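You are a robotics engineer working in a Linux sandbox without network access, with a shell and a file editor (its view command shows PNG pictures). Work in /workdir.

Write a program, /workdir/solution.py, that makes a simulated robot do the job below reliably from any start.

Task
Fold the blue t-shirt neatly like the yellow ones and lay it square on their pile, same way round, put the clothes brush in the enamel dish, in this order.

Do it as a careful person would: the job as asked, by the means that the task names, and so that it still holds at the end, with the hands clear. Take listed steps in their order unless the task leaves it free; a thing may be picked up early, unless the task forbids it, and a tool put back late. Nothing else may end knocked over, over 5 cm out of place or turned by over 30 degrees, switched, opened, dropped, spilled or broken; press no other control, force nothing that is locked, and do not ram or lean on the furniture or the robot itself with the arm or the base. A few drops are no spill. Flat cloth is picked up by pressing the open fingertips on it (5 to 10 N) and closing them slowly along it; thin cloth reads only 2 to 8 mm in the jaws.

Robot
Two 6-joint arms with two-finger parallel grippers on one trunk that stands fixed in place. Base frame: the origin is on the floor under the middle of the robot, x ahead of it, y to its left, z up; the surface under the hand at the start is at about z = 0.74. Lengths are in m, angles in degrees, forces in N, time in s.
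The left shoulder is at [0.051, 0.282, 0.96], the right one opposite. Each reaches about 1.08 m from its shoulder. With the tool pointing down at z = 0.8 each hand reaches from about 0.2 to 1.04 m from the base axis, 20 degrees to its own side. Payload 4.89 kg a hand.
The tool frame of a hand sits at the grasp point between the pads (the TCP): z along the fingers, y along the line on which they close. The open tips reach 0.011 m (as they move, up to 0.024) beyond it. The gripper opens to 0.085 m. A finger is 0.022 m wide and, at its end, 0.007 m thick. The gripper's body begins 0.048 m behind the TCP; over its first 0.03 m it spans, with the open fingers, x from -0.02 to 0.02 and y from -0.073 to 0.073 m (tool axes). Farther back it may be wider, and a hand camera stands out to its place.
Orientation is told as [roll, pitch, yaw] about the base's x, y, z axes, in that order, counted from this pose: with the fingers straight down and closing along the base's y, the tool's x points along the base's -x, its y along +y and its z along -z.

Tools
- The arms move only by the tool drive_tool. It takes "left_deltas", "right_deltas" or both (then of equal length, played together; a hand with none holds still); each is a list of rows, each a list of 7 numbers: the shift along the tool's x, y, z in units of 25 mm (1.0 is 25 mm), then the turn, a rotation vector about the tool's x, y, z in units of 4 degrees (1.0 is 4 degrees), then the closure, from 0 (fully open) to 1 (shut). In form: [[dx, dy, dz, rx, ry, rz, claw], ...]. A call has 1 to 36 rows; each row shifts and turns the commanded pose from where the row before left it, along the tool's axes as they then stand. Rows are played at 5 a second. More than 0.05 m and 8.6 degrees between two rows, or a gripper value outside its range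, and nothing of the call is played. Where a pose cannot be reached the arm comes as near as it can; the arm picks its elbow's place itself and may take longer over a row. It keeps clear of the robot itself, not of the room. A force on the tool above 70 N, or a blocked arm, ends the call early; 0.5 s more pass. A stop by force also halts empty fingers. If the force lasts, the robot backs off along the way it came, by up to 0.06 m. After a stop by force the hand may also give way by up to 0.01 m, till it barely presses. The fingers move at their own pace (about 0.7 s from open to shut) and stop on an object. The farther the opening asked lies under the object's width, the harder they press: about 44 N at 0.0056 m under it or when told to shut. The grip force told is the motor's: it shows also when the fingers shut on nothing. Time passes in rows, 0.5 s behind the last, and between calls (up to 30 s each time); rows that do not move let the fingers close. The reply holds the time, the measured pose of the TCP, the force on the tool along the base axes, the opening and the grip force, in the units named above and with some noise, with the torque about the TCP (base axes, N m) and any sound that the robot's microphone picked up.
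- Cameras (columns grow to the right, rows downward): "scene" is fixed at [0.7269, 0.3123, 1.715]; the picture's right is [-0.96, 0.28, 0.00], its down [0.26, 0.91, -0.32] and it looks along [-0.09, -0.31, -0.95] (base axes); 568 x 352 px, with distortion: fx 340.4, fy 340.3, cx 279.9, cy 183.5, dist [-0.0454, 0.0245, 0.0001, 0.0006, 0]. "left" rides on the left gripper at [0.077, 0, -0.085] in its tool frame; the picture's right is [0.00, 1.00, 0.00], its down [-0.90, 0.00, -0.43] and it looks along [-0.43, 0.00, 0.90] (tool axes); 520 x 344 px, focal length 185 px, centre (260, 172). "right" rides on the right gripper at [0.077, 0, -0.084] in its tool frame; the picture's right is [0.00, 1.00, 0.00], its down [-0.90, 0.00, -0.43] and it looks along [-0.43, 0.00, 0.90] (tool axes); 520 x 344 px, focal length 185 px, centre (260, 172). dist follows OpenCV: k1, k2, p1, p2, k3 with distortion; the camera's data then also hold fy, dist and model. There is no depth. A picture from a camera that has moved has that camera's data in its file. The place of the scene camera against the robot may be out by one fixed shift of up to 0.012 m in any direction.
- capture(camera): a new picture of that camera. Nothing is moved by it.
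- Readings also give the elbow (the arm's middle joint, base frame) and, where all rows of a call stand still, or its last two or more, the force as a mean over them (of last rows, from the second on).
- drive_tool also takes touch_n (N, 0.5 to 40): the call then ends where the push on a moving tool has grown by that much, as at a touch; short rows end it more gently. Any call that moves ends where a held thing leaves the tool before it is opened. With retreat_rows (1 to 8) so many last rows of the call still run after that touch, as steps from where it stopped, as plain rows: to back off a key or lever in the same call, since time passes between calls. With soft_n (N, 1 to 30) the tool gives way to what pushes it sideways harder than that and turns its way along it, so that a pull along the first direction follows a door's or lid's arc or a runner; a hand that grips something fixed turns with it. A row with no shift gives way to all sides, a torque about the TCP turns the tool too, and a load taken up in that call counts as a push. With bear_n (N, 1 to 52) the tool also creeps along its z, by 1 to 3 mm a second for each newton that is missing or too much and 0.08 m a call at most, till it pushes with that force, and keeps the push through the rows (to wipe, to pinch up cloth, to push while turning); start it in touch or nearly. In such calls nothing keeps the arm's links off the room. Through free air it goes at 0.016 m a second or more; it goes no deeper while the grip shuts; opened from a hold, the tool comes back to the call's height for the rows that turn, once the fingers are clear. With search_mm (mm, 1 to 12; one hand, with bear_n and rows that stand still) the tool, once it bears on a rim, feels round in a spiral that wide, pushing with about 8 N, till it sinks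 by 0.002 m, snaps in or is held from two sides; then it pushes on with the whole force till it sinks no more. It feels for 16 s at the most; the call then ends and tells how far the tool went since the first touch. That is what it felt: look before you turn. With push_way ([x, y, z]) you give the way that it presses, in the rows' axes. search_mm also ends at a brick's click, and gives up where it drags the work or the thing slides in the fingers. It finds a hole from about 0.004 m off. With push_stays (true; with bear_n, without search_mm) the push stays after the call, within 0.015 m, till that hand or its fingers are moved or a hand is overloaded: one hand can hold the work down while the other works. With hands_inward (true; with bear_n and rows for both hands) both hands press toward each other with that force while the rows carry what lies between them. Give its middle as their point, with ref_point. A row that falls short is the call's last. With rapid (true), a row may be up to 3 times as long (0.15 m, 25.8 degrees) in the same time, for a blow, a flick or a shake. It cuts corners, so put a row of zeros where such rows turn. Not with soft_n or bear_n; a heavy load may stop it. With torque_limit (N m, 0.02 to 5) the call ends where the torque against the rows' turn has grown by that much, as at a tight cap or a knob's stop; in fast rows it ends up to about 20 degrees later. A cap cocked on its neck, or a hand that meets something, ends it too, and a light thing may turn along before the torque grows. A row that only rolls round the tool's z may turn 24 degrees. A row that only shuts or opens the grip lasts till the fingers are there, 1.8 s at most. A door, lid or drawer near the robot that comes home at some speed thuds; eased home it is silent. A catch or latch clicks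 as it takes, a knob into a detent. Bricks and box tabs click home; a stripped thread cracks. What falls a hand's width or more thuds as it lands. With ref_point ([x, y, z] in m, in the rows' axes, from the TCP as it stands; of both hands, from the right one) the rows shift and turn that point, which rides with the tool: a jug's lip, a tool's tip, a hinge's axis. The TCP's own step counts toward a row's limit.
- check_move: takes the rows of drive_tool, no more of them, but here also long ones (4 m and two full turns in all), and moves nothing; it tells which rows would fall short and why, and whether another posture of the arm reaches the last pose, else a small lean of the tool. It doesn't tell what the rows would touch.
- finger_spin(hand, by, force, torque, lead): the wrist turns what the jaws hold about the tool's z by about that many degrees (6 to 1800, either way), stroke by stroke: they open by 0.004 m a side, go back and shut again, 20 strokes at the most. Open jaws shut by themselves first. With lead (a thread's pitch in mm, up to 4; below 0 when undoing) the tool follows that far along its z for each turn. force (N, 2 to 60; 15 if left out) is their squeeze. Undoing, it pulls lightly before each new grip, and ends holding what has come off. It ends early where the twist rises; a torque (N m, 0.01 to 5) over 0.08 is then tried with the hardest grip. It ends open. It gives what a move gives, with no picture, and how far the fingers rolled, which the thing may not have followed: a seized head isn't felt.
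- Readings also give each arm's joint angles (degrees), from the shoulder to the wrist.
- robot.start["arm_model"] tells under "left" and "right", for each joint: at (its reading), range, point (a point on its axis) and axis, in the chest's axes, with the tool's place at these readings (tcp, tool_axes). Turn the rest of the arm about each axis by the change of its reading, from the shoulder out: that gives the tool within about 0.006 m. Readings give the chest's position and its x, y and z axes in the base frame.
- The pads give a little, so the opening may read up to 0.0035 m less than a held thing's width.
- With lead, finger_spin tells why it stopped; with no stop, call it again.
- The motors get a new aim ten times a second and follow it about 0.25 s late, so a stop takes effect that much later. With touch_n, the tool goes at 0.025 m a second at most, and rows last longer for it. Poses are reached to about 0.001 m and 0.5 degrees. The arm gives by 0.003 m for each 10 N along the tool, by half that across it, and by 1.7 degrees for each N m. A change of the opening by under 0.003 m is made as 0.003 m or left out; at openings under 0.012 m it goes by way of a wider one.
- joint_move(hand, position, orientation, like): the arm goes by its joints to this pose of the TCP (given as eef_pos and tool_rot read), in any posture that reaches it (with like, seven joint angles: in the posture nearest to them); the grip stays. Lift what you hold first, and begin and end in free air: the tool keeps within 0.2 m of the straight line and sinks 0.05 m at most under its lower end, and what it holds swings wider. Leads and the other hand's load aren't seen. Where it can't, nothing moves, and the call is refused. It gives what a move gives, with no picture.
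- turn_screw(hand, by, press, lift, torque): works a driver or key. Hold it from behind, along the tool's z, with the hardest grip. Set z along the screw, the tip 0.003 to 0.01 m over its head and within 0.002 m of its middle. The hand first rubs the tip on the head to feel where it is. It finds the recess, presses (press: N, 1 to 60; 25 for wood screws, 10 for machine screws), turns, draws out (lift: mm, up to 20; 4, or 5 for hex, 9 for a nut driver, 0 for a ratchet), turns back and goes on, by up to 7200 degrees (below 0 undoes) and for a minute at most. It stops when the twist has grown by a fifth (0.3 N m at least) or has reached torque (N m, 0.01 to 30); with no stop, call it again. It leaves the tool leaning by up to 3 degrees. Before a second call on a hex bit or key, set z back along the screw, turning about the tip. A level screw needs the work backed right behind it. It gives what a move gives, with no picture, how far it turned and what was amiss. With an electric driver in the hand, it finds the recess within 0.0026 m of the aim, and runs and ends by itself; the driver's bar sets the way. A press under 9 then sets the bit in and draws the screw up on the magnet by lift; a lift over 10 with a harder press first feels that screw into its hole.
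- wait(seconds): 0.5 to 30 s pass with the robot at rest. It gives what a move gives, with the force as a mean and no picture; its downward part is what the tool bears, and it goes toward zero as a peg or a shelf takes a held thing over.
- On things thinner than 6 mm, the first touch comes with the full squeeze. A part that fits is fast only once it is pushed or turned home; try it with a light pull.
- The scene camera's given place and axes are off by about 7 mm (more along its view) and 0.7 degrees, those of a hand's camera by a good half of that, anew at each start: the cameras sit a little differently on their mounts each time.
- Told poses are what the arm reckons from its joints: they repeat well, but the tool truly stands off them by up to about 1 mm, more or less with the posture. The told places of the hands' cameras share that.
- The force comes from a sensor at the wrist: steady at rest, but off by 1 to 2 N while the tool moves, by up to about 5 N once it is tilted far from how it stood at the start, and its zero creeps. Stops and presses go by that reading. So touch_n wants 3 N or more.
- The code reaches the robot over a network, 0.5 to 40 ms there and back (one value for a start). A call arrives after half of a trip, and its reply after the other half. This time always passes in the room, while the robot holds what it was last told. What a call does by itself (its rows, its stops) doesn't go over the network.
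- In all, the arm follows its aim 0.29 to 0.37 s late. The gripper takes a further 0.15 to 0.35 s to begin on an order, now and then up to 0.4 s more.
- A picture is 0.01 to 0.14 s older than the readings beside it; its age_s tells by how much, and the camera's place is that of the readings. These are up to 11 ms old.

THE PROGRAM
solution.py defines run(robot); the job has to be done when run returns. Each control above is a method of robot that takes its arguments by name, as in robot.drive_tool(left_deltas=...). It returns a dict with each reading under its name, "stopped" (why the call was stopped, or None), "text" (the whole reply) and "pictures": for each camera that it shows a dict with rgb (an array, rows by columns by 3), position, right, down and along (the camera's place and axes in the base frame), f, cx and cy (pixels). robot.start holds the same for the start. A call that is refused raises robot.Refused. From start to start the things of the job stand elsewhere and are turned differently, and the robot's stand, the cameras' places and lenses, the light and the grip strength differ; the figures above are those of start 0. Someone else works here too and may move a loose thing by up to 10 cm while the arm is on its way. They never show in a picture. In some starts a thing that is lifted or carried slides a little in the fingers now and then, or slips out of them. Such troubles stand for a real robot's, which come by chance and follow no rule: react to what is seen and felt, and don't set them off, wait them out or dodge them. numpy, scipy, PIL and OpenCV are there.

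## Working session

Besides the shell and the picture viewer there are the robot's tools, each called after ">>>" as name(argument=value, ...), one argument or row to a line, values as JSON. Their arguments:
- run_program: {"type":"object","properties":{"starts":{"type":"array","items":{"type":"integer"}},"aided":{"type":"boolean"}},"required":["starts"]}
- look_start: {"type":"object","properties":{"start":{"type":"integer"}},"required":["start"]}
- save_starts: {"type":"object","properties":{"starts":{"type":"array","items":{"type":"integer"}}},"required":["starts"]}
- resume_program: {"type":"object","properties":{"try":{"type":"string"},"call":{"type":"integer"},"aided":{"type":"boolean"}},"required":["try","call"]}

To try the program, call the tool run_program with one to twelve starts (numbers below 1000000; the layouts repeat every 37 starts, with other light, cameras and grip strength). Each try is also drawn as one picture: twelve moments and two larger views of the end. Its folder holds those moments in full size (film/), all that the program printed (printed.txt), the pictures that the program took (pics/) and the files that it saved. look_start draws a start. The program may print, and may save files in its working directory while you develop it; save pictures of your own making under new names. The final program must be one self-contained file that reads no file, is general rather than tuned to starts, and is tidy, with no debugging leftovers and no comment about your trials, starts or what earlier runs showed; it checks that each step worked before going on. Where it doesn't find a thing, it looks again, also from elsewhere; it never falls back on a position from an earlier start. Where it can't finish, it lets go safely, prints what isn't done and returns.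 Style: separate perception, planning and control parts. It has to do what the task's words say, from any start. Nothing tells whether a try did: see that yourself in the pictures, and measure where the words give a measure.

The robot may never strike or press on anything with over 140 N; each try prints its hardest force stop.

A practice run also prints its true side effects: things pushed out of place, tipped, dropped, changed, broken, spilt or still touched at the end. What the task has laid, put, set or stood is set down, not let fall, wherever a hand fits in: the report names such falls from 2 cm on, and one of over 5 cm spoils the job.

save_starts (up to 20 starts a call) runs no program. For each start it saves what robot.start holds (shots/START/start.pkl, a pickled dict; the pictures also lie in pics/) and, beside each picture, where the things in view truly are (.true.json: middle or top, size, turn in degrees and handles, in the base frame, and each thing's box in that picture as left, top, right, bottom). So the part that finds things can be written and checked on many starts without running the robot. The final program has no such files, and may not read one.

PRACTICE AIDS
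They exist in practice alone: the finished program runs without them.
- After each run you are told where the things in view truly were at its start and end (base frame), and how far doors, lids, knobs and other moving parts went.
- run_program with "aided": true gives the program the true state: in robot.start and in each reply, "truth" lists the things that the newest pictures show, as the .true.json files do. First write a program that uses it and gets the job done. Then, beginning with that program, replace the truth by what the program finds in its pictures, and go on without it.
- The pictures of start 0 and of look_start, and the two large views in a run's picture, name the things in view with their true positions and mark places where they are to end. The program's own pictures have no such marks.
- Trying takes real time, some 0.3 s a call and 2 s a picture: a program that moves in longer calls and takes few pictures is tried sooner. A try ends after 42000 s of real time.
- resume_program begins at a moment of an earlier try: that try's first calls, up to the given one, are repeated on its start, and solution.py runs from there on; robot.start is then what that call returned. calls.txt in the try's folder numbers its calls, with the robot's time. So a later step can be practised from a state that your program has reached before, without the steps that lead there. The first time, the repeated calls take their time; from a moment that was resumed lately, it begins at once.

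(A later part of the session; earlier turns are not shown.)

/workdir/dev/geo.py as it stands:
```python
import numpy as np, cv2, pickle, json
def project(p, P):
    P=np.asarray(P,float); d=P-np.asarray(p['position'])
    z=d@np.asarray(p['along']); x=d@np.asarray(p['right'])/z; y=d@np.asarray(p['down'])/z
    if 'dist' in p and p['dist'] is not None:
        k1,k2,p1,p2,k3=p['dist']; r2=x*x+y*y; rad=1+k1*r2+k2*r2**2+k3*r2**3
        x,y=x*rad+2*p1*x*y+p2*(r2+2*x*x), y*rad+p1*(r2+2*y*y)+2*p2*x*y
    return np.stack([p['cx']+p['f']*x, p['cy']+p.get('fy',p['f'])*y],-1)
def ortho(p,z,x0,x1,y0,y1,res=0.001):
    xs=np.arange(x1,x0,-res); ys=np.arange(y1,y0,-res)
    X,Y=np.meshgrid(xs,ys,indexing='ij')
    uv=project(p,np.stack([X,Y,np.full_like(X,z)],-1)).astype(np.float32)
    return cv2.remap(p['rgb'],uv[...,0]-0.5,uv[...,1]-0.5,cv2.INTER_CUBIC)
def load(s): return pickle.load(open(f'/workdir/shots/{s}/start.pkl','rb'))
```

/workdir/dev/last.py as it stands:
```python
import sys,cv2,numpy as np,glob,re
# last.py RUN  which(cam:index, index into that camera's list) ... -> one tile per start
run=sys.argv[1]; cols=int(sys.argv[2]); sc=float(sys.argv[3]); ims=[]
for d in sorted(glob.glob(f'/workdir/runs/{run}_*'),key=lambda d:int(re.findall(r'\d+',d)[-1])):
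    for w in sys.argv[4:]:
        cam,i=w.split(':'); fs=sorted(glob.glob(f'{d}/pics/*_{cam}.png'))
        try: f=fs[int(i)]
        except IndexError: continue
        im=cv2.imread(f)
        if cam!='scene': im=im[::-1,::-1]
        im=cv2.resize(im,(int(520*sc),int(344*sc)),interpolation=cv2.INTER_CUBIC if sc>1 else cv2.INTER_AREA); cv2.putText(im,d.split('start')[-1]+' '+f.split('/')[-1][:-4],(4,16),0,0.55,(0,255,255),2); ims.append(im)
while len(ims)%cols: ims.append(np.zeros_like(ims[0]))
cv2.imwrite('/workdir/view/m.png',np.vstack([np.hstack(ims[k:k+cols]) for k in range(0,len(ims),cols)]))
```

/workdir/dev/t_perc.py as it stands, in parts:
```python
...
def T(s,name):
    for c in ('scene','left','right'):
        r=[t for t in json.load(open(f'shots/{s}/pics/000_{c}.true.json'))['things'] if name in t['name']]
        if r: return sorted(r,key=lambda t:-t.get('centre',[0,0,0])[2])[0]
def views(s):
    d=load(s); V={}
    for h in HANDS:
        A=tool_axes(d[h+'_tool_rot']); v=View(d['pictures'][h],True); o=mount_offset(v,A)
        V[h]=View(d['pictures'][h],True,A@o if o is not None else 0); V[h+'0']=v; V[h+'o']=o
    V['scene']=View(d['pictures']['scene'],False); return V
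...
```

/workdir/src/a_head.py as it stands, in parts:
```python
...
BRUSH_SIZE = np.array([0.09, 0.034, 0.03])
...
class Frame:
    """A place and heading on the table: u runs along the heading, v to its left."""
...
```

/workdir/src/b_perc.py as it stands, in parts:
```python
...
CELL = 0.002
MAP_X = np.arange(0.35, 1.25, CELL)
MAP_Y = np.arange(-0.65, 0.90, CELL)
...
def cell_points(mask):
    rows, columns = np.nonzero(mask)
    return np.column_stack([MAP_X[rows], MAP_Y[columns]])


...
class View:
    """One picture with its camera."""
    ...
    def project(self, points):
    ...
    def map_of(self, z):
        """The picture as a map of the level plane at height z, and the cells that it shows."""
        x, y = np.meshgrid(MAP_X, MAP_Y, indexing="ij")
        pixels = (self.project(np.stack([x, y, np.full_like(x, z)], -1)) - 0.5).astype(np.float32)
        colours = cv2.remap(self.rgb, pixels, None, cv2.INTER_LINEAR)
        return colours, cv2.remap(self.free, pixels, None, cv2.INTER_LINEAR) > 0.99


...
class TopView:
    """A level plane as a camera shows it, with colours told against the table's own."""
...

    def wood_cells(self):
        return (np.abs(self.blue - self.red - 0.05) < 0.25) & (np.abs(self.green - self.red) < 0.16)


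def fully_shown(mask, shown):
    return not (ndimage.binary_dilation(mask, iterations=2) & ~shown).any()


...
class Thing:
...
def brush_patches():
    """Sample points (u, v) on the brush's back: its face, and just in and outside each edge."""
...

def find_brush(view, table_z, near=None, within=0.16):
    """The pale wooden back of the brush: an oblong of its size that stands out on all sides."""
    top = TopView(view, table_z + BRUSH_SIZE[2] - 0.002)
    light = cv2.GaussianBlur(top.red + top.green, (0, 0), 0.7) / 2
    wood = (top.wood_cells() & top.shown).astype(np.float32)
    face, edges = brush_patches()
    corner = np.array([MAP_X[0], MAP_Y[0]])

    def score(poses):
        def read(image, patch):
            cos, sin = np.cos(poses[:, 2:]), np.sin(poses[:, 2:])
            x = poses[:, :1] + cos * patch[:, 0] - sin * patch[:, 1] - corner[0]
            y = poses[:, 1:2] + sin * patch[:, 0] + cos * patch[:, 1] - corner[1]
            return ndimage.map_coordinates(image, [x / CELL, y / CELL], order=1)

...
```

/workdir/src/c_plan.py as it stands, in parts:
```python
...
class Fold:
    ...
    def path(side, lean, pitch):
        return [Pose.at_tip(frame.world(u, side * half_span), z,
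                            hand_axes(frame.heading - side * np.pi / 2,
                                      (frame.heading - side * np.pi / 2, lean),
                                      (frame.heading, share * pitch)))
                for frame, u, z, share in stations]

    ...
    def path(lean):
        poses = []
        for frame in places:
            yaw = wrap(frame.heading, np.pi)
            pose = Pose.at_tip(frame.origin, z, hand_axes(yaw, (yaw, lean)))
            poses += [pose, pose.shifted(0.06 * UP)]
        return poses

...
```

>>> run_program(
  starts=[2],
  aided=true,
)

```text
start 2: the program ran to its end; ended at 11 s after 198 calls; force stops 0; side effects: none; picture: runs/007_start2/film.png
truly, at the start (base frame, m): blue t-shirt middle [0.776, 0.24, 0.742], its own corners (two of the hem, then the upper outer ends) [[0.545, 0.407, 0.742], [0.545, 0.074, 0.742], [0.891, -0.012, 0.743], [0.891, 0.492, 0.743]], the middle of its top edge [0.979, 0.24, 0.742], 100% lying open; clothes brush middle [0.667, 0.588, 0.755], turned -170.0 degrees; enamel dish top [0.9, -0.14, 0.744], turned -90.0 degrees; folded yellow t-shirt middle [0.659, -0.123, 0.771], turned -95.0 degrees; folded yellow t-shirt middle [0.668, -0.136, 0.75], turned -98.0 degrees
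truly, at the end (base frame, m): blue t-shirt middle [0.776, 0.24, 0.742], its own corners (two of the hem, then the upper outer ends) [[0.545, 0.407, 0.742], [0.545, 0.074, 0.742], [0.891, -0.012, 0.743], [0.891, 0.492, 0.743]], the middle of its top edge [0.979, 0.24, 0.742], 100% lying open; clothes brush middle [0.667, 0.588, 0.755], turned -170.0 degrees; enamel dish top [0.9, -0.14, 0.744], turned -90.0 degrees; folded yellow t-shirt middle [0.659, -0.123, 0.771], turned -95.0 degrees; folded yellow t-shirt middle [0.668, -0.136, 0.75], turned -98.0 degrees; enamel dish middle [0.9, -0.14, 0.75], turned -90.0 degrees
```

```bash
cd /workdir; cut -c1-1200 runs/007_start2/log.txt
```

```text
{'stopped': None, 'text': 'every row is in reach', 'every row is in reach': '', 'truth': [{'name': 'blue t-shirt', 'centre': [0.776, 0.24, 0.742], 'corners': [[0.891, 0.492, 0.743], [0.545, 0.407, 0.742], [0.545, 0.074, 0.742], [0.891, -0.012, 0.743]], 'top_z': 0.748, 'own_corners': [[0.545, 0.407, 0.742], [0.545, 0.074, 0.742], [0.891, -0.012, 0.743], [0.891, 0.492, 0.743]], 'lies_open': 1.0, 'neck': [0.979, 0.24, 0.742]}, {'name': 'clothes brush', 'centre': [0.667, 0.588, 0.755], 'size': [0.034, 0.09, 0.03], 'yaw': -170.0, 'tilt': 0, 'foot_top_z': [0.74, 0.77]}, {'name': 'enamel dish', 'top': [0.9, -0.14, 0.744], 'size': [0.126, 0.126], 'yaw': -90.0}, {'name': 'folded yellow t-shirt', 'centre': [0.659, -0.123, 0.771], 'size': [0.189, 0.229, 0.021], 'yaw': -95.0, 'tilt': 0, 'foot_top_z': [0.761, 0.782]}, {'name': 'folded yellow t-shirt', 'centre': [0.668, -0.136, 0.75], 'size': [0.189, 0.229, 0.021], 'yaw': -98.0, 'tilt': 0, 'foot_top_z': [0.738, 0.762]}, {'name': 'enamel dish', 'centre': [0.9, -0.14, 0.75], 'size': [0.14, 0.14, 0.02], 'yaw': -90.0, 'tilt': 0, 'foot_top_z':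 [0.74, 0.76]}]} 0.34
{'stopped': None, 'text': 'left hand would fall short: row 1 (row 1: the arm would meet the other arm; short by 0.013 m and 0.0 degrees; another posture of the arm reaches the last pose)\nright hand would fall short: row 1 (row 1: the arm would meet the other arm; short by 0.012 m and 0.0 degrees; another posture of the arm reaches the last pose)', 'left hand would fall short': 'row 1 (row 1: the arm would meet the other arm; short by 0.013 m and 0.0 degrees; another posture of the arm reaches the last pose)', 'right hand would fall short': 'row 1 (row 1: the arm would meet the other arm; short by 0.012 m and 0.0 degrees; another posture of the arm reaches the last pose)', 'truth': [{'name': 'blue t-shirt', 'centre': [0.776, 0.24, 0.742], 'corners': [[0.891, 0.492, 0.743], [0.545, 0.407, 0.742], [0.545, 0.074, 0.742], [0.891, -0.012, 0.743]], 'top_z': 0.748, 'own_corners': [[0.545, 0.407, 0.742], [0.545, 0.074, 0.742], [0.891, -0.012, 0.743], [0.891, 0.492, 0.743]], 'lies_open': 1.0, 'neck': [0.979, 0.24, 0.742]}, {'name': 'clothes brush', 'centre': [0.667, 0.588, 0.755], 'size': [0.034, 0.09, 0.03], 'yaw': -170.0, 'tilt': 0, 'foot_top_z': [0.74, 0.77]}, {'name': 'enamel dish', 'to
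{'stopped': None, 'text': 'right hand would fall short: row 2 (row 2: the arm would meet the other arm; short by 0.041 m and 0.0 degrees; another posture of the arm reaches the last pose)', 'right hand would fall short': 'row 2 (row 2: the arm would meet the other arm; short by 0.041 m and 0.0 degrees; another posture of the arm reaches the last pose)', 'truth': [{'name': 'blue t-shirt', 'centre': [0.776, 0.24, 0.742], 'corners': [[0.891, 0.492, 0.743], [0.545, 0.407, 0.742], [0.545, 0.074, 0.742], [0.891, -0.012, 0.743]], 'top_z': 0.748, 'own_corners': [[0.545, 0.407, 0.742], [0.545, 0.074, 0.742], [0.891, -0.012, 0.743], [0.891, 0.492, 0.743]], 'lies_open': 1.0, 'neck': [0.979, 0.24, 0.742]}, {'name': 'clothes brush', 'centre': [0.667, 0.588, 0.755], 'size': [0.034, 0.09, 0.03], 'yaw': -170.0, 'tilt': 0, 'foot_top_z': [0.74, 0.77]}, {'name': 'enamel dish', 'top': [0.9, -0.14, 0.744], 'size': [0.126, 0.126], 'yaw': -90.0}, {'name': 'folded yellow t-shirt', 'centre': [0.659, -0.123, 0.771], 'size': [0.189, 0.229, 0.021], 'yaw': -95.0, 'tilt': 0, 'foot_top_z': [0.761, 0.782]}, {'name': 'folded yellow t-shirt', 'centre': [0.668, -0.136, 0.75], 'size': [0.189, 0.229, 0.021], 'yaw': -9
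{'stopped': None, 'text': 'right hand would fall short: row 1 (row 1: joint 3 at its end (1 is at the shoulder); short by 0.331 m and 0.0 degrees; no clear posture reaches the last pose from here)', 'right hand would fall short': 'row 1 (row 1: joint 3 at its end (1 is at the shoulder); short by 0.331 m and 0.0 degrees; no clear posture reaches the last pose from here)', 'truth': [{'name': 'blue t-shirt', 'centre': [0.776, 0.24, 0.742], 'corners': [[0.891, 0.492, 0.743], [0.545, 0.407, 0.742], [0.545, 0.074, 0.742], [0.891, -0.012, 0.743]], 'top_z': 0.748, 'own_corners': [[0.545, 0.407, 0.742], [0.545, 0.074, 0.742], [0.891, -0.012, 0.743], [0.891, 0.492, 0.743]], 'lies_open': 1.0, 'neck': [0.979, 0.24, 0.742]}, {'name': 'clothes brush', 'centre': [0.667, 0.588, 0.755], 'size': [0.034, 0.09, 0.03], 'yaw': -170.0, 'tilt': 0, 'foot_top_z': [0.74, 0.77]}, {'name': 'enamel dish', 'top': [0.9, -0.14, 0.744], 'size': [0.126, 0.126], 'yaw': -90.0}, {'name': 'folded yellow t-shirt', 'centre': [0.659, -0.123, 0.771], 'size': [0.189, 0.229, 0.021], 'yaw': -95.0, 'tilt': 0, 'foot_top_z': [0.761, 0.782]}, {'name': 'folded yellow t-shirt', 'centre': [0.668, -0.136, 0.75], 'size': [0.189, 0.229,
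ll 10 rl -20 z0.75:...rr z0.82:...rr z0.9:..rrr 17
ll 10 rl 0 z0.75:..... z0.82:..... z0.9:..XXX 22
ll 10 rl 15 z0.75:..... z0.82:.XXXX z0.9:.XXXX 30
ll 10 rl 30 z0.75:X.... z0.82:XXXXX z0.9:XXXXX 36
ll 25 rl -20 z0.75:XXXXX z0.82:XXXXX z0.9:XXXXr 44
ll 25 rl 0 z0.75:..... z0.82:..... z0.9:....r 49
ll 25 rl 15 z0.75:..... z0.82:..... z0.9:..... 54
ll 25 rl 30 z0.75:..... z0.82:..... z0.9:XXXXX 60
hs 0.07 (0.75, 0.14):...... (0.8, -0.3):...... (0.56, -0.3):...... 67
hs 0.05 (0.75, 0.14):...... (0.8, -0.3):...... (0.56, -0.3):...... 73
hs 0.04 (0.75, 0.14):...... (0.8, -0.3):r..... (0.56, -0.3):...... 79
hs 0.03 (0.75, 0.14):...... (0.8, -0.3):r..... (0.56, -0.3):...... 86
11.4
```

```bash
cd /workdir
cat dev/t_perc.py | head -40; cat > dev/bfeat.py <<'E'
import sys,json,cv2,numpy as np
sys.path.insert(0,'dev')
src=open('src/a_head.py').read()+open('src/b_perc.py').read(); exec(src)
def V(f):
    p=json.load(open(f+'.json')); p['rgb']=cv2.imread(f+'.png')[...,::-1]; return View(p,'scene' not in f)
if __name__=='__main__':
  rows=[]
  for f,c in [('11/pics/079_left',(.646,.523)),('0/pics/079_left',(.68,.33)),('0/pics/096_right',(.677,.087)),('0/pics/093_right',(.677,.087)),('0/pics/077_left',(.68,.33)),('4/pics/079_left',(.795,.445)),('0/pics/111_scene',(.795,-.098))]:
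    t=TopView(V('runs/006_start'+f),0.768)
    i,j=int((c[0]-.35)/CELL),int((c[1]+.65)/CELL); s=np.s_[i-50:i+50,j-50:j+50]
    l=(t.red+t.green)/2; a=t.green-t.red; b=t.blue-t.green
    g=lambda x,k:cv2.resize(np.clip(128+k*x[s],0,255).astype(np.uint8),None,fx=2.2,fy=2.2)
    rows.append(np.vstack([g(l,200),g(a,800),g(b,800),g(l+3*a,160)]))
  cv2.imwrite('view/m.png',np.hstack(rows))
E
python3 dev/bfeat.py
```

```text
import sys,time; sys.path.insert(0,'dev')
from geo import load; import json
exec(open('src/a_head.py').read()+open('src/b_perc.py').read())
np.set_printoptions(precision=1,suppress=True,linewidth=200)
def T(s,name):
    for c in ('scene','left','right'):
        r=[t for t in json.load(open(f'shots/{s}/pics/000_{c}.true.json'))['things'] if name in t['name']]
        if r: return sorted(r,key=lambda t:-t.get('centre',[0,0,0])[2])[0]
def views(s):
    d=load(s); V={}
    for h in HANDS:
        A=tool_axes(d[h+'_tool_rot']); v=View(d['pictures'][h],True); o=mount_offset(v,A)
        V[h]=View(d['pictures'][h],True,A@o if o is not None else 0); V[h+'0']=v; V[h+'o']=o
    V['scene']=View(d['pictures']['scene'],False); return V
if __name__=='__main__':
  E={k:[] for k in ('hem','hem0','off','pile','pile0','dish','sshirt','spile','sdish','brush','sbrush')}
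  for s in range(37):
    V=views(s); t=T(s,'blue'); hem=np.mean(t['own_corners'][:2],0)[:2]; tp=T(s,'yellow'); td=T(s,'dish'); td=np.array(td.get('top',td.get('centre')))[:2]
    for h in HANDS:
        if V[h+'o'] is None: print('nooff',s,h)
        else: E['off'].append(V[h+'o']*1e3)
    for k in ('','0'):
      for h in HANDS:
        g=find_shirt(V[h+k],0.743,0.0)
        if g and abs(g.width-.333)<.015 and abs(g.taper)<0.03: E['hem'+k].append([*(g.frame.origin-hem)*1e3,np.degrees(g.frame.heading),g.width*1e3])
      p=find_pile(V['right'+k],0.771)
      if p.whole: E['pile'+k].append([*(p.middle-tp['centre'][:2])*1e3,np.degrees(wrap(p.frame.heading))-tp['yaw']-90,p.width*1e3,p.length*1e3])
    d=find_dish(V['right'],0.74)
    if d and d.whole: E['dish'].append((d.frame.origin-td)*1e3)
    g=find_shirt(V['scene'],0.743); E['sshirt'].append([*(g.frame.origin-hem)*1e3,np.degrees(wrap(g.frame.heading)),g.width*1e3,g.length*1e3])
    p=find_pile(V['scene'],0.771)
    if p: E['spile'].append([*(p.middle-tp['centre'][:2])*1e3,np.degrees(wrap(p.frame.heading))-tp['yaw']-90,p.width*1e3,p.length*1e3])
    d=find_dish(V['scene'],0.74)
    if d: E['sdish'].append((d.frame.origin-td)*1e3)
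    else: print('nodish',s)
    tb=T(s,'brush')
    for k,c in (('brush','left'),('sbrush','scene')):
        t0=time.time(); b=find_brush(V[c],0.74)
        if b is None: print('nobrush',s,c); continue
        e=(b.frame.origin-tb['centre'][:2])*1e3
```

View /workdir/view/m.png

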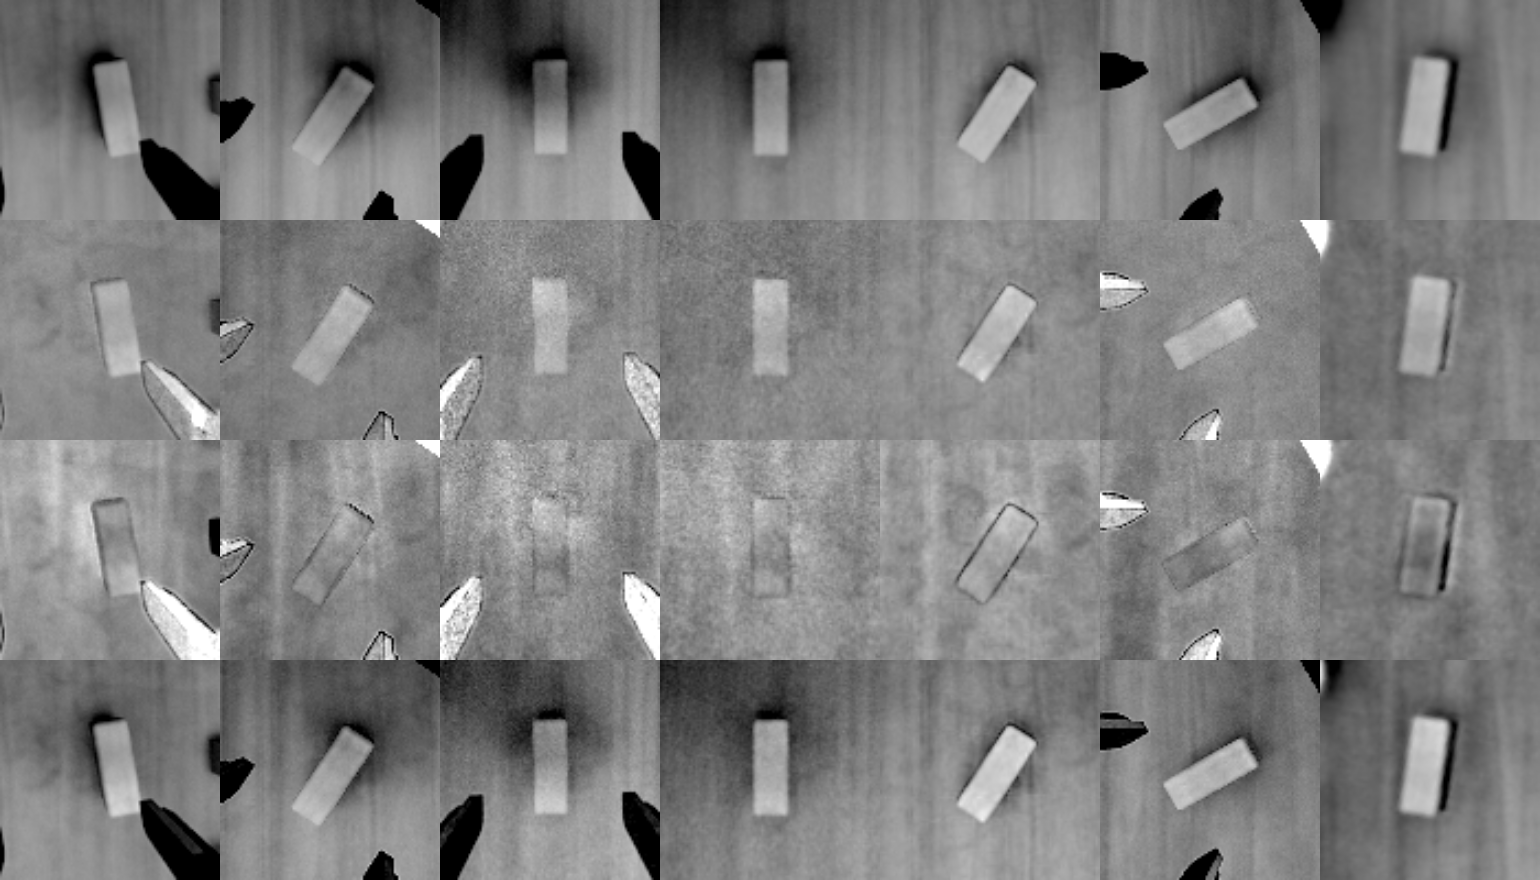

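```bash
cd /workdir && python3 - <<'E'
s=open('src/b_perc.py').read()
a=s.index('    def wood_cells(self):'); b=s.index('def fully_shown')
s=s[:a]+'''    def pale_wood_cells(self):
        paleness = cv2.GaussianBlur(self.green - self.red, (0, 0), 1.0)
        return ((paleness > 0.025) & (paleness < 0.2) & (np.abs(self.blue - self.green) < 0.16)
                & (self.red > -0.6) & self.shown)

    def dark_cells(self):
        return (self.red < -0.6) & (self.blue < 0) & self.shown


'''+s[b:]
a=s.index('def find_brush')
s=s[:a]+'''def find_brush(view, floor_z, near=None, within=0.2, tipped=False):
    """An oblong of the brush's size and colour (its bristles' too, if tipped) with clear edges."""
    top = TopView(view, floor_z + BRUSH_SIZE[2] - 0.002)
    like_brush = (top.pale_wood_cells() | (tipped & top.dark_cells())).astype(np.float32)
    colours = [(top.red + top.green) / 2, 3 * (top.green - top.red), top.blue - top.green]
    face, edges = brush_patches()

    def score(poses):
        def mean(image, patch):
            cos, sin = np.cos(poses[:, 2:]), np.sin(poses[:, 2:])
            x = poses[:, :1] + cos * patch[:, 0] - sin * patch[:, 1] - MAP_X[0]
            y = poses[:, 1:2] + sin * patch[:, 0] + cos * patch[:, 1] - MAP_Y[0]
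            return ndimage.map_coordinates(image, [x / CELL, y / CELL], order=1).mean(1)

        steps = np.tanh(np.linalg.norm([[mean(colour, inner) - mean(colour, outer)
                                         for inner, outer in edges] for colour in colours], axis=0) / 0.3)
        return (steps.mean(0) + steps.min(0)) / 2 - 3 * (1 - mean(like_brush, face))

    likely = (cv2.blur(like_brush, (11, 11)) > 0.9) & (cv2.blur(like_brush, (61, 61)) < 0.6)
    lattice = np.zeros_like(likely)
    lattice[::2, ::2] = True
    seeds = cell_points(likely & lattice)
    if near is not None:
        seeds = seeds[np.linalg.norm(seeds - near, axis=1) < within]
    if not len(seeds):
        return None
    headings = np.radians(np.arange(0, 180, 10))
    poses = np.column_stack([np.repeat(seeds, len(headings), 0), np.tile(headings, len(seeds))])
    span = np.linspace(-1, 1, 7)
    nudges = np.stack(np.meshgrid(span, span, span), -1).reshape(-1, 3)
    for size in (1.0, 0.3):
        poses = poses[score(poses).argmax()] + size * nudges * [0.004, 0.004, 0.12]
    scores = score(poses)
    x, y, heading = poses[scores.argmax()]
    return Thing(Frame(np.array([x, y]), heading), scores.max()) if scores.max() > BT else None
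BT=-9


'''
open('src/b_perc.py','w').write(s)
E
cat > dev/t_brush.py <<'E'
import sys,time,glob,re; sys.path.insert(0,'dev')
exec(open('dev/t_perc.py').read().split("if __name__")[0]); import cv2
def VV(f):
    p=json.load(open(f[:-4]+'.json')); p['rgb']=cv2.imread(f)[...,::-1]; return View(p,'scene' not in f)
good=[];bad=[]
def ev(tag,v,c,yaw=None,tip=False):
    t0=time.time(); b=find_brush(v,0.74,tipped=tip); dt=time.time()-t0
    px=v.project(np.append(c,.77)); vis=0<px[0]<v.rgb.shape[1] and 0<px[1]<v.rgb.shape[0] and v.free[int(px[1]),int(px[0])]>0
    if b is None: 
        if vis: print(tag,'none')
        return
    e=np.linalg.norm(b.frame.origin-c)
    if e<0.025:
        good.append((b.whole,e*1e3,dt)); 
        if b.whole<.5: print(tag,'weak',round(b.whole,2),round(e*1e3))
    else:
        bad.append(b.whole)
        if b.whole>.2 or vis: print(tag,'WRONG vis=',vis,round(b.whole,2),b.frame.origin.round(2).tolist())
tip=len(sys.argv)>1
for s in range(37):
    V=views(s); c=np.array(T(s,'brush')['centre'][:2])
    for k in ('left','right','scene'): ev(f'{s}{k}',V[k],c,tip=tip)
for s,n,c in [(11,'079_left',(.646,.523)),(0,'079_left',(.68,.33)),(0,'096_right',(.677,.087)),(0,'093_right',(.677,.087)),(0,'077_left',(.68,.33)),(0,'111_scene',(.795,-.098)),(0,'110_right',(.795,-.098)),(4,'079_left',(.795,.445)),(4,'093_right',(.727,.132)),(4,'095_right',(.727,.132))]:
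    ev(f'r{s}{n}',VV(f'runs/006_start{s}/pics/{n}.png'),np.array(c),tip=tip); print(s,n,np.round(good[-1],3))
for s,c in ((4,(.949,-.241)),(6,(.898,-.293)),(13,(.903,-.19)),(14,(.9,-.29))):
    for cam in ('right','scene'):
        f=sorted(glob.glob(f'runs/006_start{s}/pics/*{cam}.png'))[-1]; ev(f,VV(f),np.array(c),tip=tip); print(f,np.round(good[-1],3))
g=np.array(good); print(len(g),'score',np.percentile(g[:,0],[0,5,50]).round(2).tolist(),'err',np.percentile(g[:,1],[50,100]),'time',g[:,2].max(),'bad max',max(bad))
E
python3 dev/t_brush.py
```

```text
0scene WRONG vis= True 0.56 [0.75, 0.28]
1left weak 0.41 5
1right WRONG vis= False 0.35 [0.65, -0.44]
2left weak 0.38 4
2right WRONG vis= False 0.63 [0.61, -0.63]
3right WRONG vis= False 0.53 [0.59, -0.59]
4left WRONG vis= False 0.5 [0.48, 0.3]
7right WRONG vis= False 0.51 [0.62, -0.51]
8right WRONG vis= False 0.26 [0.59, -0.43]
10right WRONG vis= False 0.26 [0.51, -0.51]
11right WRONG vis= False 0.36 [0.54, -0.45]
12right WRONG vis= False 0.47 [0.62, -0.11]
14right WRONG vis= False 0.24 [0.59, -0.61]
16right WRONG vis= False 0.34 [0.69, -0.43]
18right WRONG vis= False 0.33 [0.66, -0.49]
20right WRONG vis= False 0.35 [0.54, -0.6]
23right WRONG vis= False 0.25 [0.65, -0.48]
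24right WRONG vis= True 0.39 [0.61, -0.57]
25right WRONG vis= False 0.31 [0.62, -0.34]
26left WRONG vis= False 0.31 [0.57, 0.27]
27right WRONG vis= False 0.3 [0.57, -0.44]
28right WRONG vis= False 0.3 [0.57, -0.61]
29right WRONG vis= False 0.41 [0.57, -0.33]
31scene WRONG vis= True 0.84 [0.73, 0.4]
35right WRONG vis= False 0.41 [0.65, -0.49]
36right WRONG vis= False 0.29 [0.65, -0.52]
11 079_left [0.7 6.4 0. ]
0 079_left [0.6 5.  0. ]
0 096_right [0.7 5.8 0. ]
0 093_right [0.8 5.4 0. ]
0 077_left [0.8 6.  0. ]
0 111_scene [0.9 8.  0.5]
0 110_right [0.7 6.9 0.2]
4 079_left [0.7 1.6 0.1]
4 093_right [0.9 6.1 0.1]
4 095_right [0.7 6.8 0.1]
runs/006_start4/pics/110_right.png [0.9 7.2 0.1]
runs/006_start4/pics/111_scene.png WRONG vis= True 0.85 [0.94, -0.22]
runs/006_start4/pics/111_scene.png [0.9 7.2 0.1]
runs/006_start6/pics/110_right.png [0.9 1.  0.1]
runs/006_start6/pics/111_scene.png [ 0.9 13.8  0.2]
runs/006_start13/pics/109_right.png [0.9 8.5 0.1]
runs/006_start13/pics/110_scene.png [0.9 7.7 0.4]
runs/006_start14/pics/108_right.png [0.9 5.9 0.2]
runs/006_start14/pics/109_scene.png [0.9 8.1 0.3]
101 score [0.38, 0.68, 0.86] err [ 5.6 24.1] time 0.47858166694641113 bad max 0.8539418
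```

```bash
cd /workdir && python3 - <<'E'
import sys; sys.path.insert(0,'dev')
exec(open('dev/t_perc.py').read().split("if __name__")[0]); import cv2
ims=[]
for s,k,c in [(2,'right',(.61,-.63)),(3,'right',(.59,-.59)),(4,'left',(.48,.3)),(7,'right',(.62,-.51)),(12,'right',(.62,-.11)),(29,'right',(.57,-.33)),(1,'left',None),(2,'left',None),(0,'scene',None)]:
    V=views(s)[k]
    if c is None: c=T(s,'brush')['centre'][:2]
    t=TopView(V,.768); col=V.map_of(.768)[0]
    i,j=int((c[0]-.35)/CELL),int((c[1]+.65)/CELL)
    P=lambda x:cv2.resize(np.pad(x,[(50,50),(50,50),(0,0)])[i:i+100,j:j+100].astype(np.uint8),None,fx=1.7,fy=1.7)
    g=lambda x:np.repeat(np.clip(x,0,255)[...,None],3,2)
    ims.append(np.vstack([P(col[...,::-1]),P(g(t.pale_wood_cells()*255.)),P(g(128+800*(t.green-t.red))),P(g(128+800*(t.blue-t.green)))]))
cv2.imwrite('view/m.png',np.hstack(ims))
E
```

```text
(no output)
```

View /workdir/view/m.png

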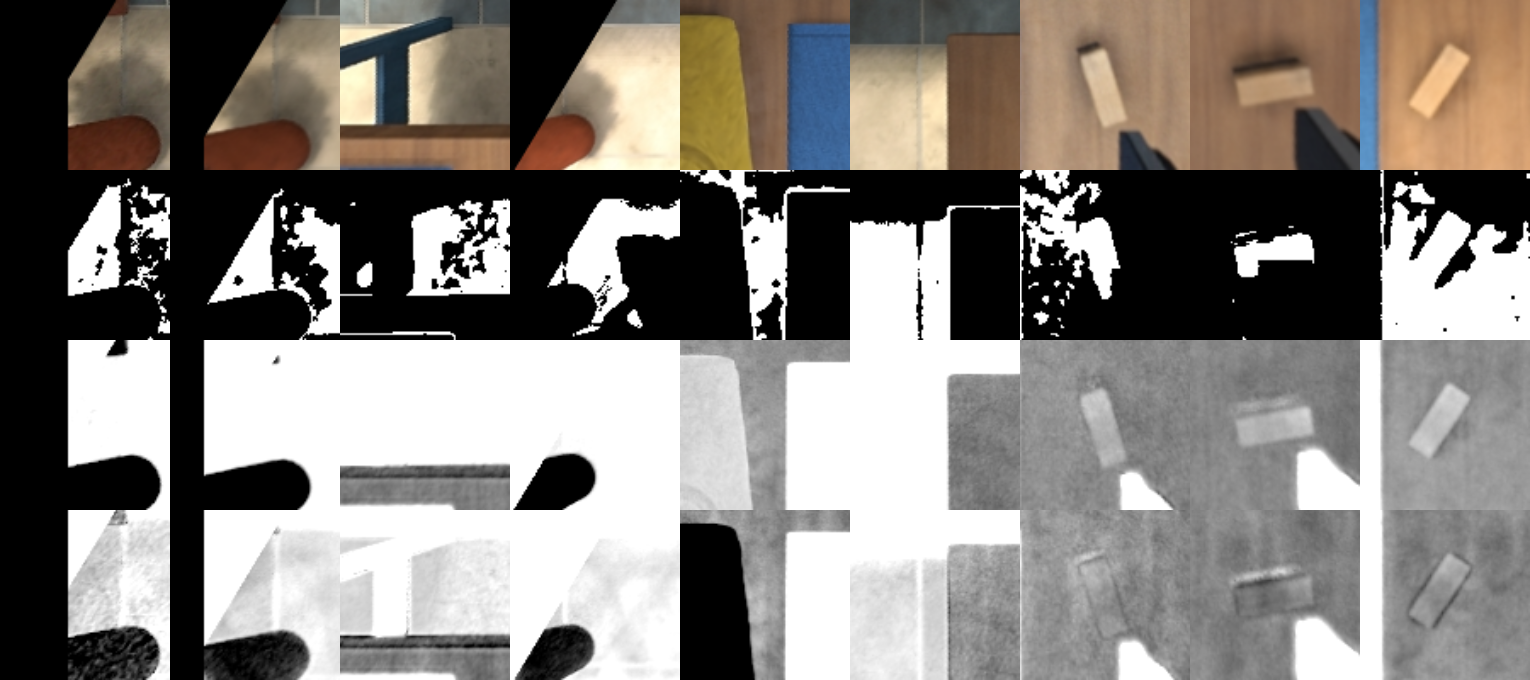

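```bash
cd /workdir && python3 - <<'E'
s=open('src/b_perc.py').read()
s=s.replace('''        paleness = cv2.GaussianBlur(self.green - self.red, (0, 0), 1.0)
        return ((paleness > 0.025) & (paleness < 0.2) & (np.abs(self.blue - self.green) < 0.16)
                & (self.red > -0.6) & self.shown)
''','''        paleness = cv2.GaussianBlur(self.green - self.red, (0, 0), 1.0)
        wood = (paleness < 0.17) & (np.abs(self.blue - self.green + 0.04) < 0.13) & (self.red > -0.6)
        over_table = cv2.morphologyEx(np.where(wood, paleness, 0).astype(np.float32),
                                      cv2.MORPH_TOPHAT, np.ones((31, 31), np.uint8))
        return wood & (paleness > 0.015) & (over_table > 0.025) & self.shown
''')
s=s.replace("(cv2.blur(like_brush, (11, 11)) > 0.9) & (cv2.blur(like_brush, (61, 61)) < 0.6)","cv2.blur(like_brush, (11, 11)) > 0.9")
s=s.replace("3 * (1 - mean(like_brush, face))","2 * (1 - mean(like_brush, face))")
open('src/b_perc.py','w').write(s)
E
python3 dev/t_brush.py; python3 dev/t_brush.py tip | grep -E 'WRONG|weak|score|none'
```

```text
2left weak 0.48 3
12right WRONG vis= False 0.45 [0.62, -0.11]
20right weak 0.4 12
24right WRONG vis= True 0.2 [0.57, -0.05]
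29right WRONG vis= False 0.28 [0.62, 0.02]
31scene WRONG vis= True 0.84 [0.73, 0.4]
11 079_left [0.7 6.4 0. ]
0 079_left [0.6 5.  0.1]
0 096_right [0.6 8.4 0.1]
0 093_right [0.8 5.4 0.1]
0 077_left [0.8 6.3 0.1]
0 111_scene [0.9 8.  0.1]
0 110_right [0.7 6.9 0.1]
4 079_left [0.7 1.6 0.1]
4 093_right [0.9 6.1 0.1]
4 095_right [0.7 6.8 0.1]
runs/006_start4/pics/110_right.png [0.9 7.2 0.1]
runs/006_start4/pics/111_scene.png WRONG vis= True 0.85 [0.94, -0.22]
runs/006_start4/pics/111_scene.png [0.9 7.2 0.1]
runs/006_start6/pics/110_right.png [0.9 1.  0.1]
runs/006_start6/pics/111_scene.png [ 0.9 13.8  0.1]
runs/006_start13/pics/109_right.png [0.9 8.5 0.1]
runs/006_start13/pics/110_scene.png [0.9 7.7 0.1]
runs/006_start14/pics/108_right.png [0.9 5.9 0.1]
runs/006_start14/pics/109_scene.png [0.9 8.1 0.1]
103 score [0.4, 0.68, 0.85] err [ 5.5 24.1] time 0.3640127182006836 bad max 0.8539418
0left WRONG vis= True 0.89 [0.59, -0.21]
0scene WRONG vis= True 0.78 [0.42, -0.39]
1left WRONG vis= True 0.79 [0.49, 0.66]
1scene WRONG vis= True 0.78 [0.51, 0.54]
2left WRONG vis= True 0.49 [0.48, 0.86]
2right WRONG vis= False 0.51 [0.49, 0.23]
3left WRONG vis= True 0.83 [0.49, 0.85]
3right WRONG vis= False 0.68 [0.49, 0.33]
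4left WRONG vis= False 0.87 [0.48, 0.26]
4scene WRONG vis= True 0.93 [1.18, -0.44]
5right WRONG vis= False 0.59 [0.47, 0.15]
5scene WRONG vis= True 0.88 [0.57, -0.34]
7left WRONG vis= True 0.95 [1.12, -0.41]
7right WRONG vis= False 0.53 [0.47, -0.09]
7scene WRONG vis= True 0.88 [0.72, 0.56]
8right WRONG vis= False 0.63 [0.47, 0.19]
9left WRONG vis= False 0.8 [0.69, -0.13]
9scene WRONG vis= True 0.76 [0.39, 0.33]
10left WRONG vis= True 0.91 [1.11, -0.4]
10right WRONG vis= False 0.74 [0.45, 0.17]
11right WRONG vis= False 0.68 [0.49, 0.26]
12left WRONG vis= True 0.75 [0.57, -0.13]
12right WRONG vis= False 0.78 [0.66, -0.63]
12scene WRONG vis= True 0.92 [0.54, 0.48]
13left WRONG vis= True 0.84 [0.69, -0.09]
13right WRONG vis= True 0.85 [0.68, 0.36]
13scene WRONG vis= True 0.82 [0.37, -0.2]
14right WRONG vis= False 0.76 [0.47, 0.19]
15left WRONG vis= True 0.82 [0.7, -0.12]
16right WRONG vis= False 0.7 [0.49, 0.16]
17scene WRONG vis= True 0.78 [0.58, 0.49]
18left WRONG vis= True 0.86 [0.5, 0.02]
18right WRONG vis= False 0.65 [0.54, -0.61]
20left WRONG vis= True 0.88 [0.37, 0.72]
20right WRONG vis= False 0.74 [0.62, -0.63]
21left WRONG vis= True 0.82 [1.11, -0.42]
21right WRONG vis= True 0.87 [0.36, -0.48]
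21scene WRONG vis= True 0.85 [0.38, 0.36]
22left WRONG vis= True 0.9 [1.12, -0.45]
22right WRONG vis= True 0.78 [0.8, 0.37]
23left WRONG vis= True 0.77 [0.5, 0.55]
23right WRONG vis= False 0.55 [0.48, -0.12]
24left WRONG vis= True 0.93 [1.15, -0.42]
24right WRONG vis= True 0.62 [0.53, 0.25]
24scene WRONG vis= True 0.77 [0.65, -0.59]
25right WRONG vis= False 0.87 [0.49, 0.16]
25scene WRONG vis= True 0.92 [0.37, 0.55]
26left WRONG vis= False 0.85 [0.73, -0.15]
26scene WRONG vis= True 0.81 [0.43, -0.21]
27left WRONG vis= True 0.93 [0.69, -0.12]
27right WRONG vis= False 0.42 [0.49, 0.14]
28left WRONG vis= True 0.93 [0.68, -0.13]
28right WRONG vis= False 0.87 [0.65, -0.63]
28scene WRONG vis= True 0.8 [0.44, -0.29]
29left WRONG vis= True 0.88 [0.47, 0.74]
29right WRONG vis= False 0.63 [0.46, 0.31]
30scene WRONG vis= True 0.92 [0.5, 0.64]
31scene WRONG vis= True 0.84 [0.73, 0.4]
32right WRONG vis= True 0.89 [0.37, -0.49]
33right WRONG vis= False 0.53 [0.48, -0.12]
34left WRONG vis= True 0.9 [0.42, 0.79]
35left WRONG vis= True 0.88 [0.49, 0.82]
35right WRONG vis= False 0.86 [0.5, 0.22]
36left WRONG vis= True 0.83 [0.46, 0.57]
36right WRONG vis= False 0.52 [1.09, -0.49]
36scene WRONG vis= True 0.8 [0.54, 0.38]
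r0079_left WRONG vis= True 0.79 [0.52, 0.26]
r0093_right WRONG vis= True 0.95 [0.65, -0.2]
r0077_left WRONG vis= True 0.92 [0.5, 0.73]
r0111_scene WRONG vis= True 0.93 [0.73, -0.48]
r0110_right WRONG vis= True 0.71 [0.58, -0.44]
r4093_right WRONG vis= True 0.87 [0.66, -0.12]
r4095_right WRONG vis= True 0.79 [0.73, -0.09]
runs/006_start4/pics/111_scene.png WRONG vis= True 0.95 [1.18, -0.44]
54 score [0.64, 0.73, 0.87] err [ 6.  24.1] time 5.2561986446380615 bad max 0.9536064
```

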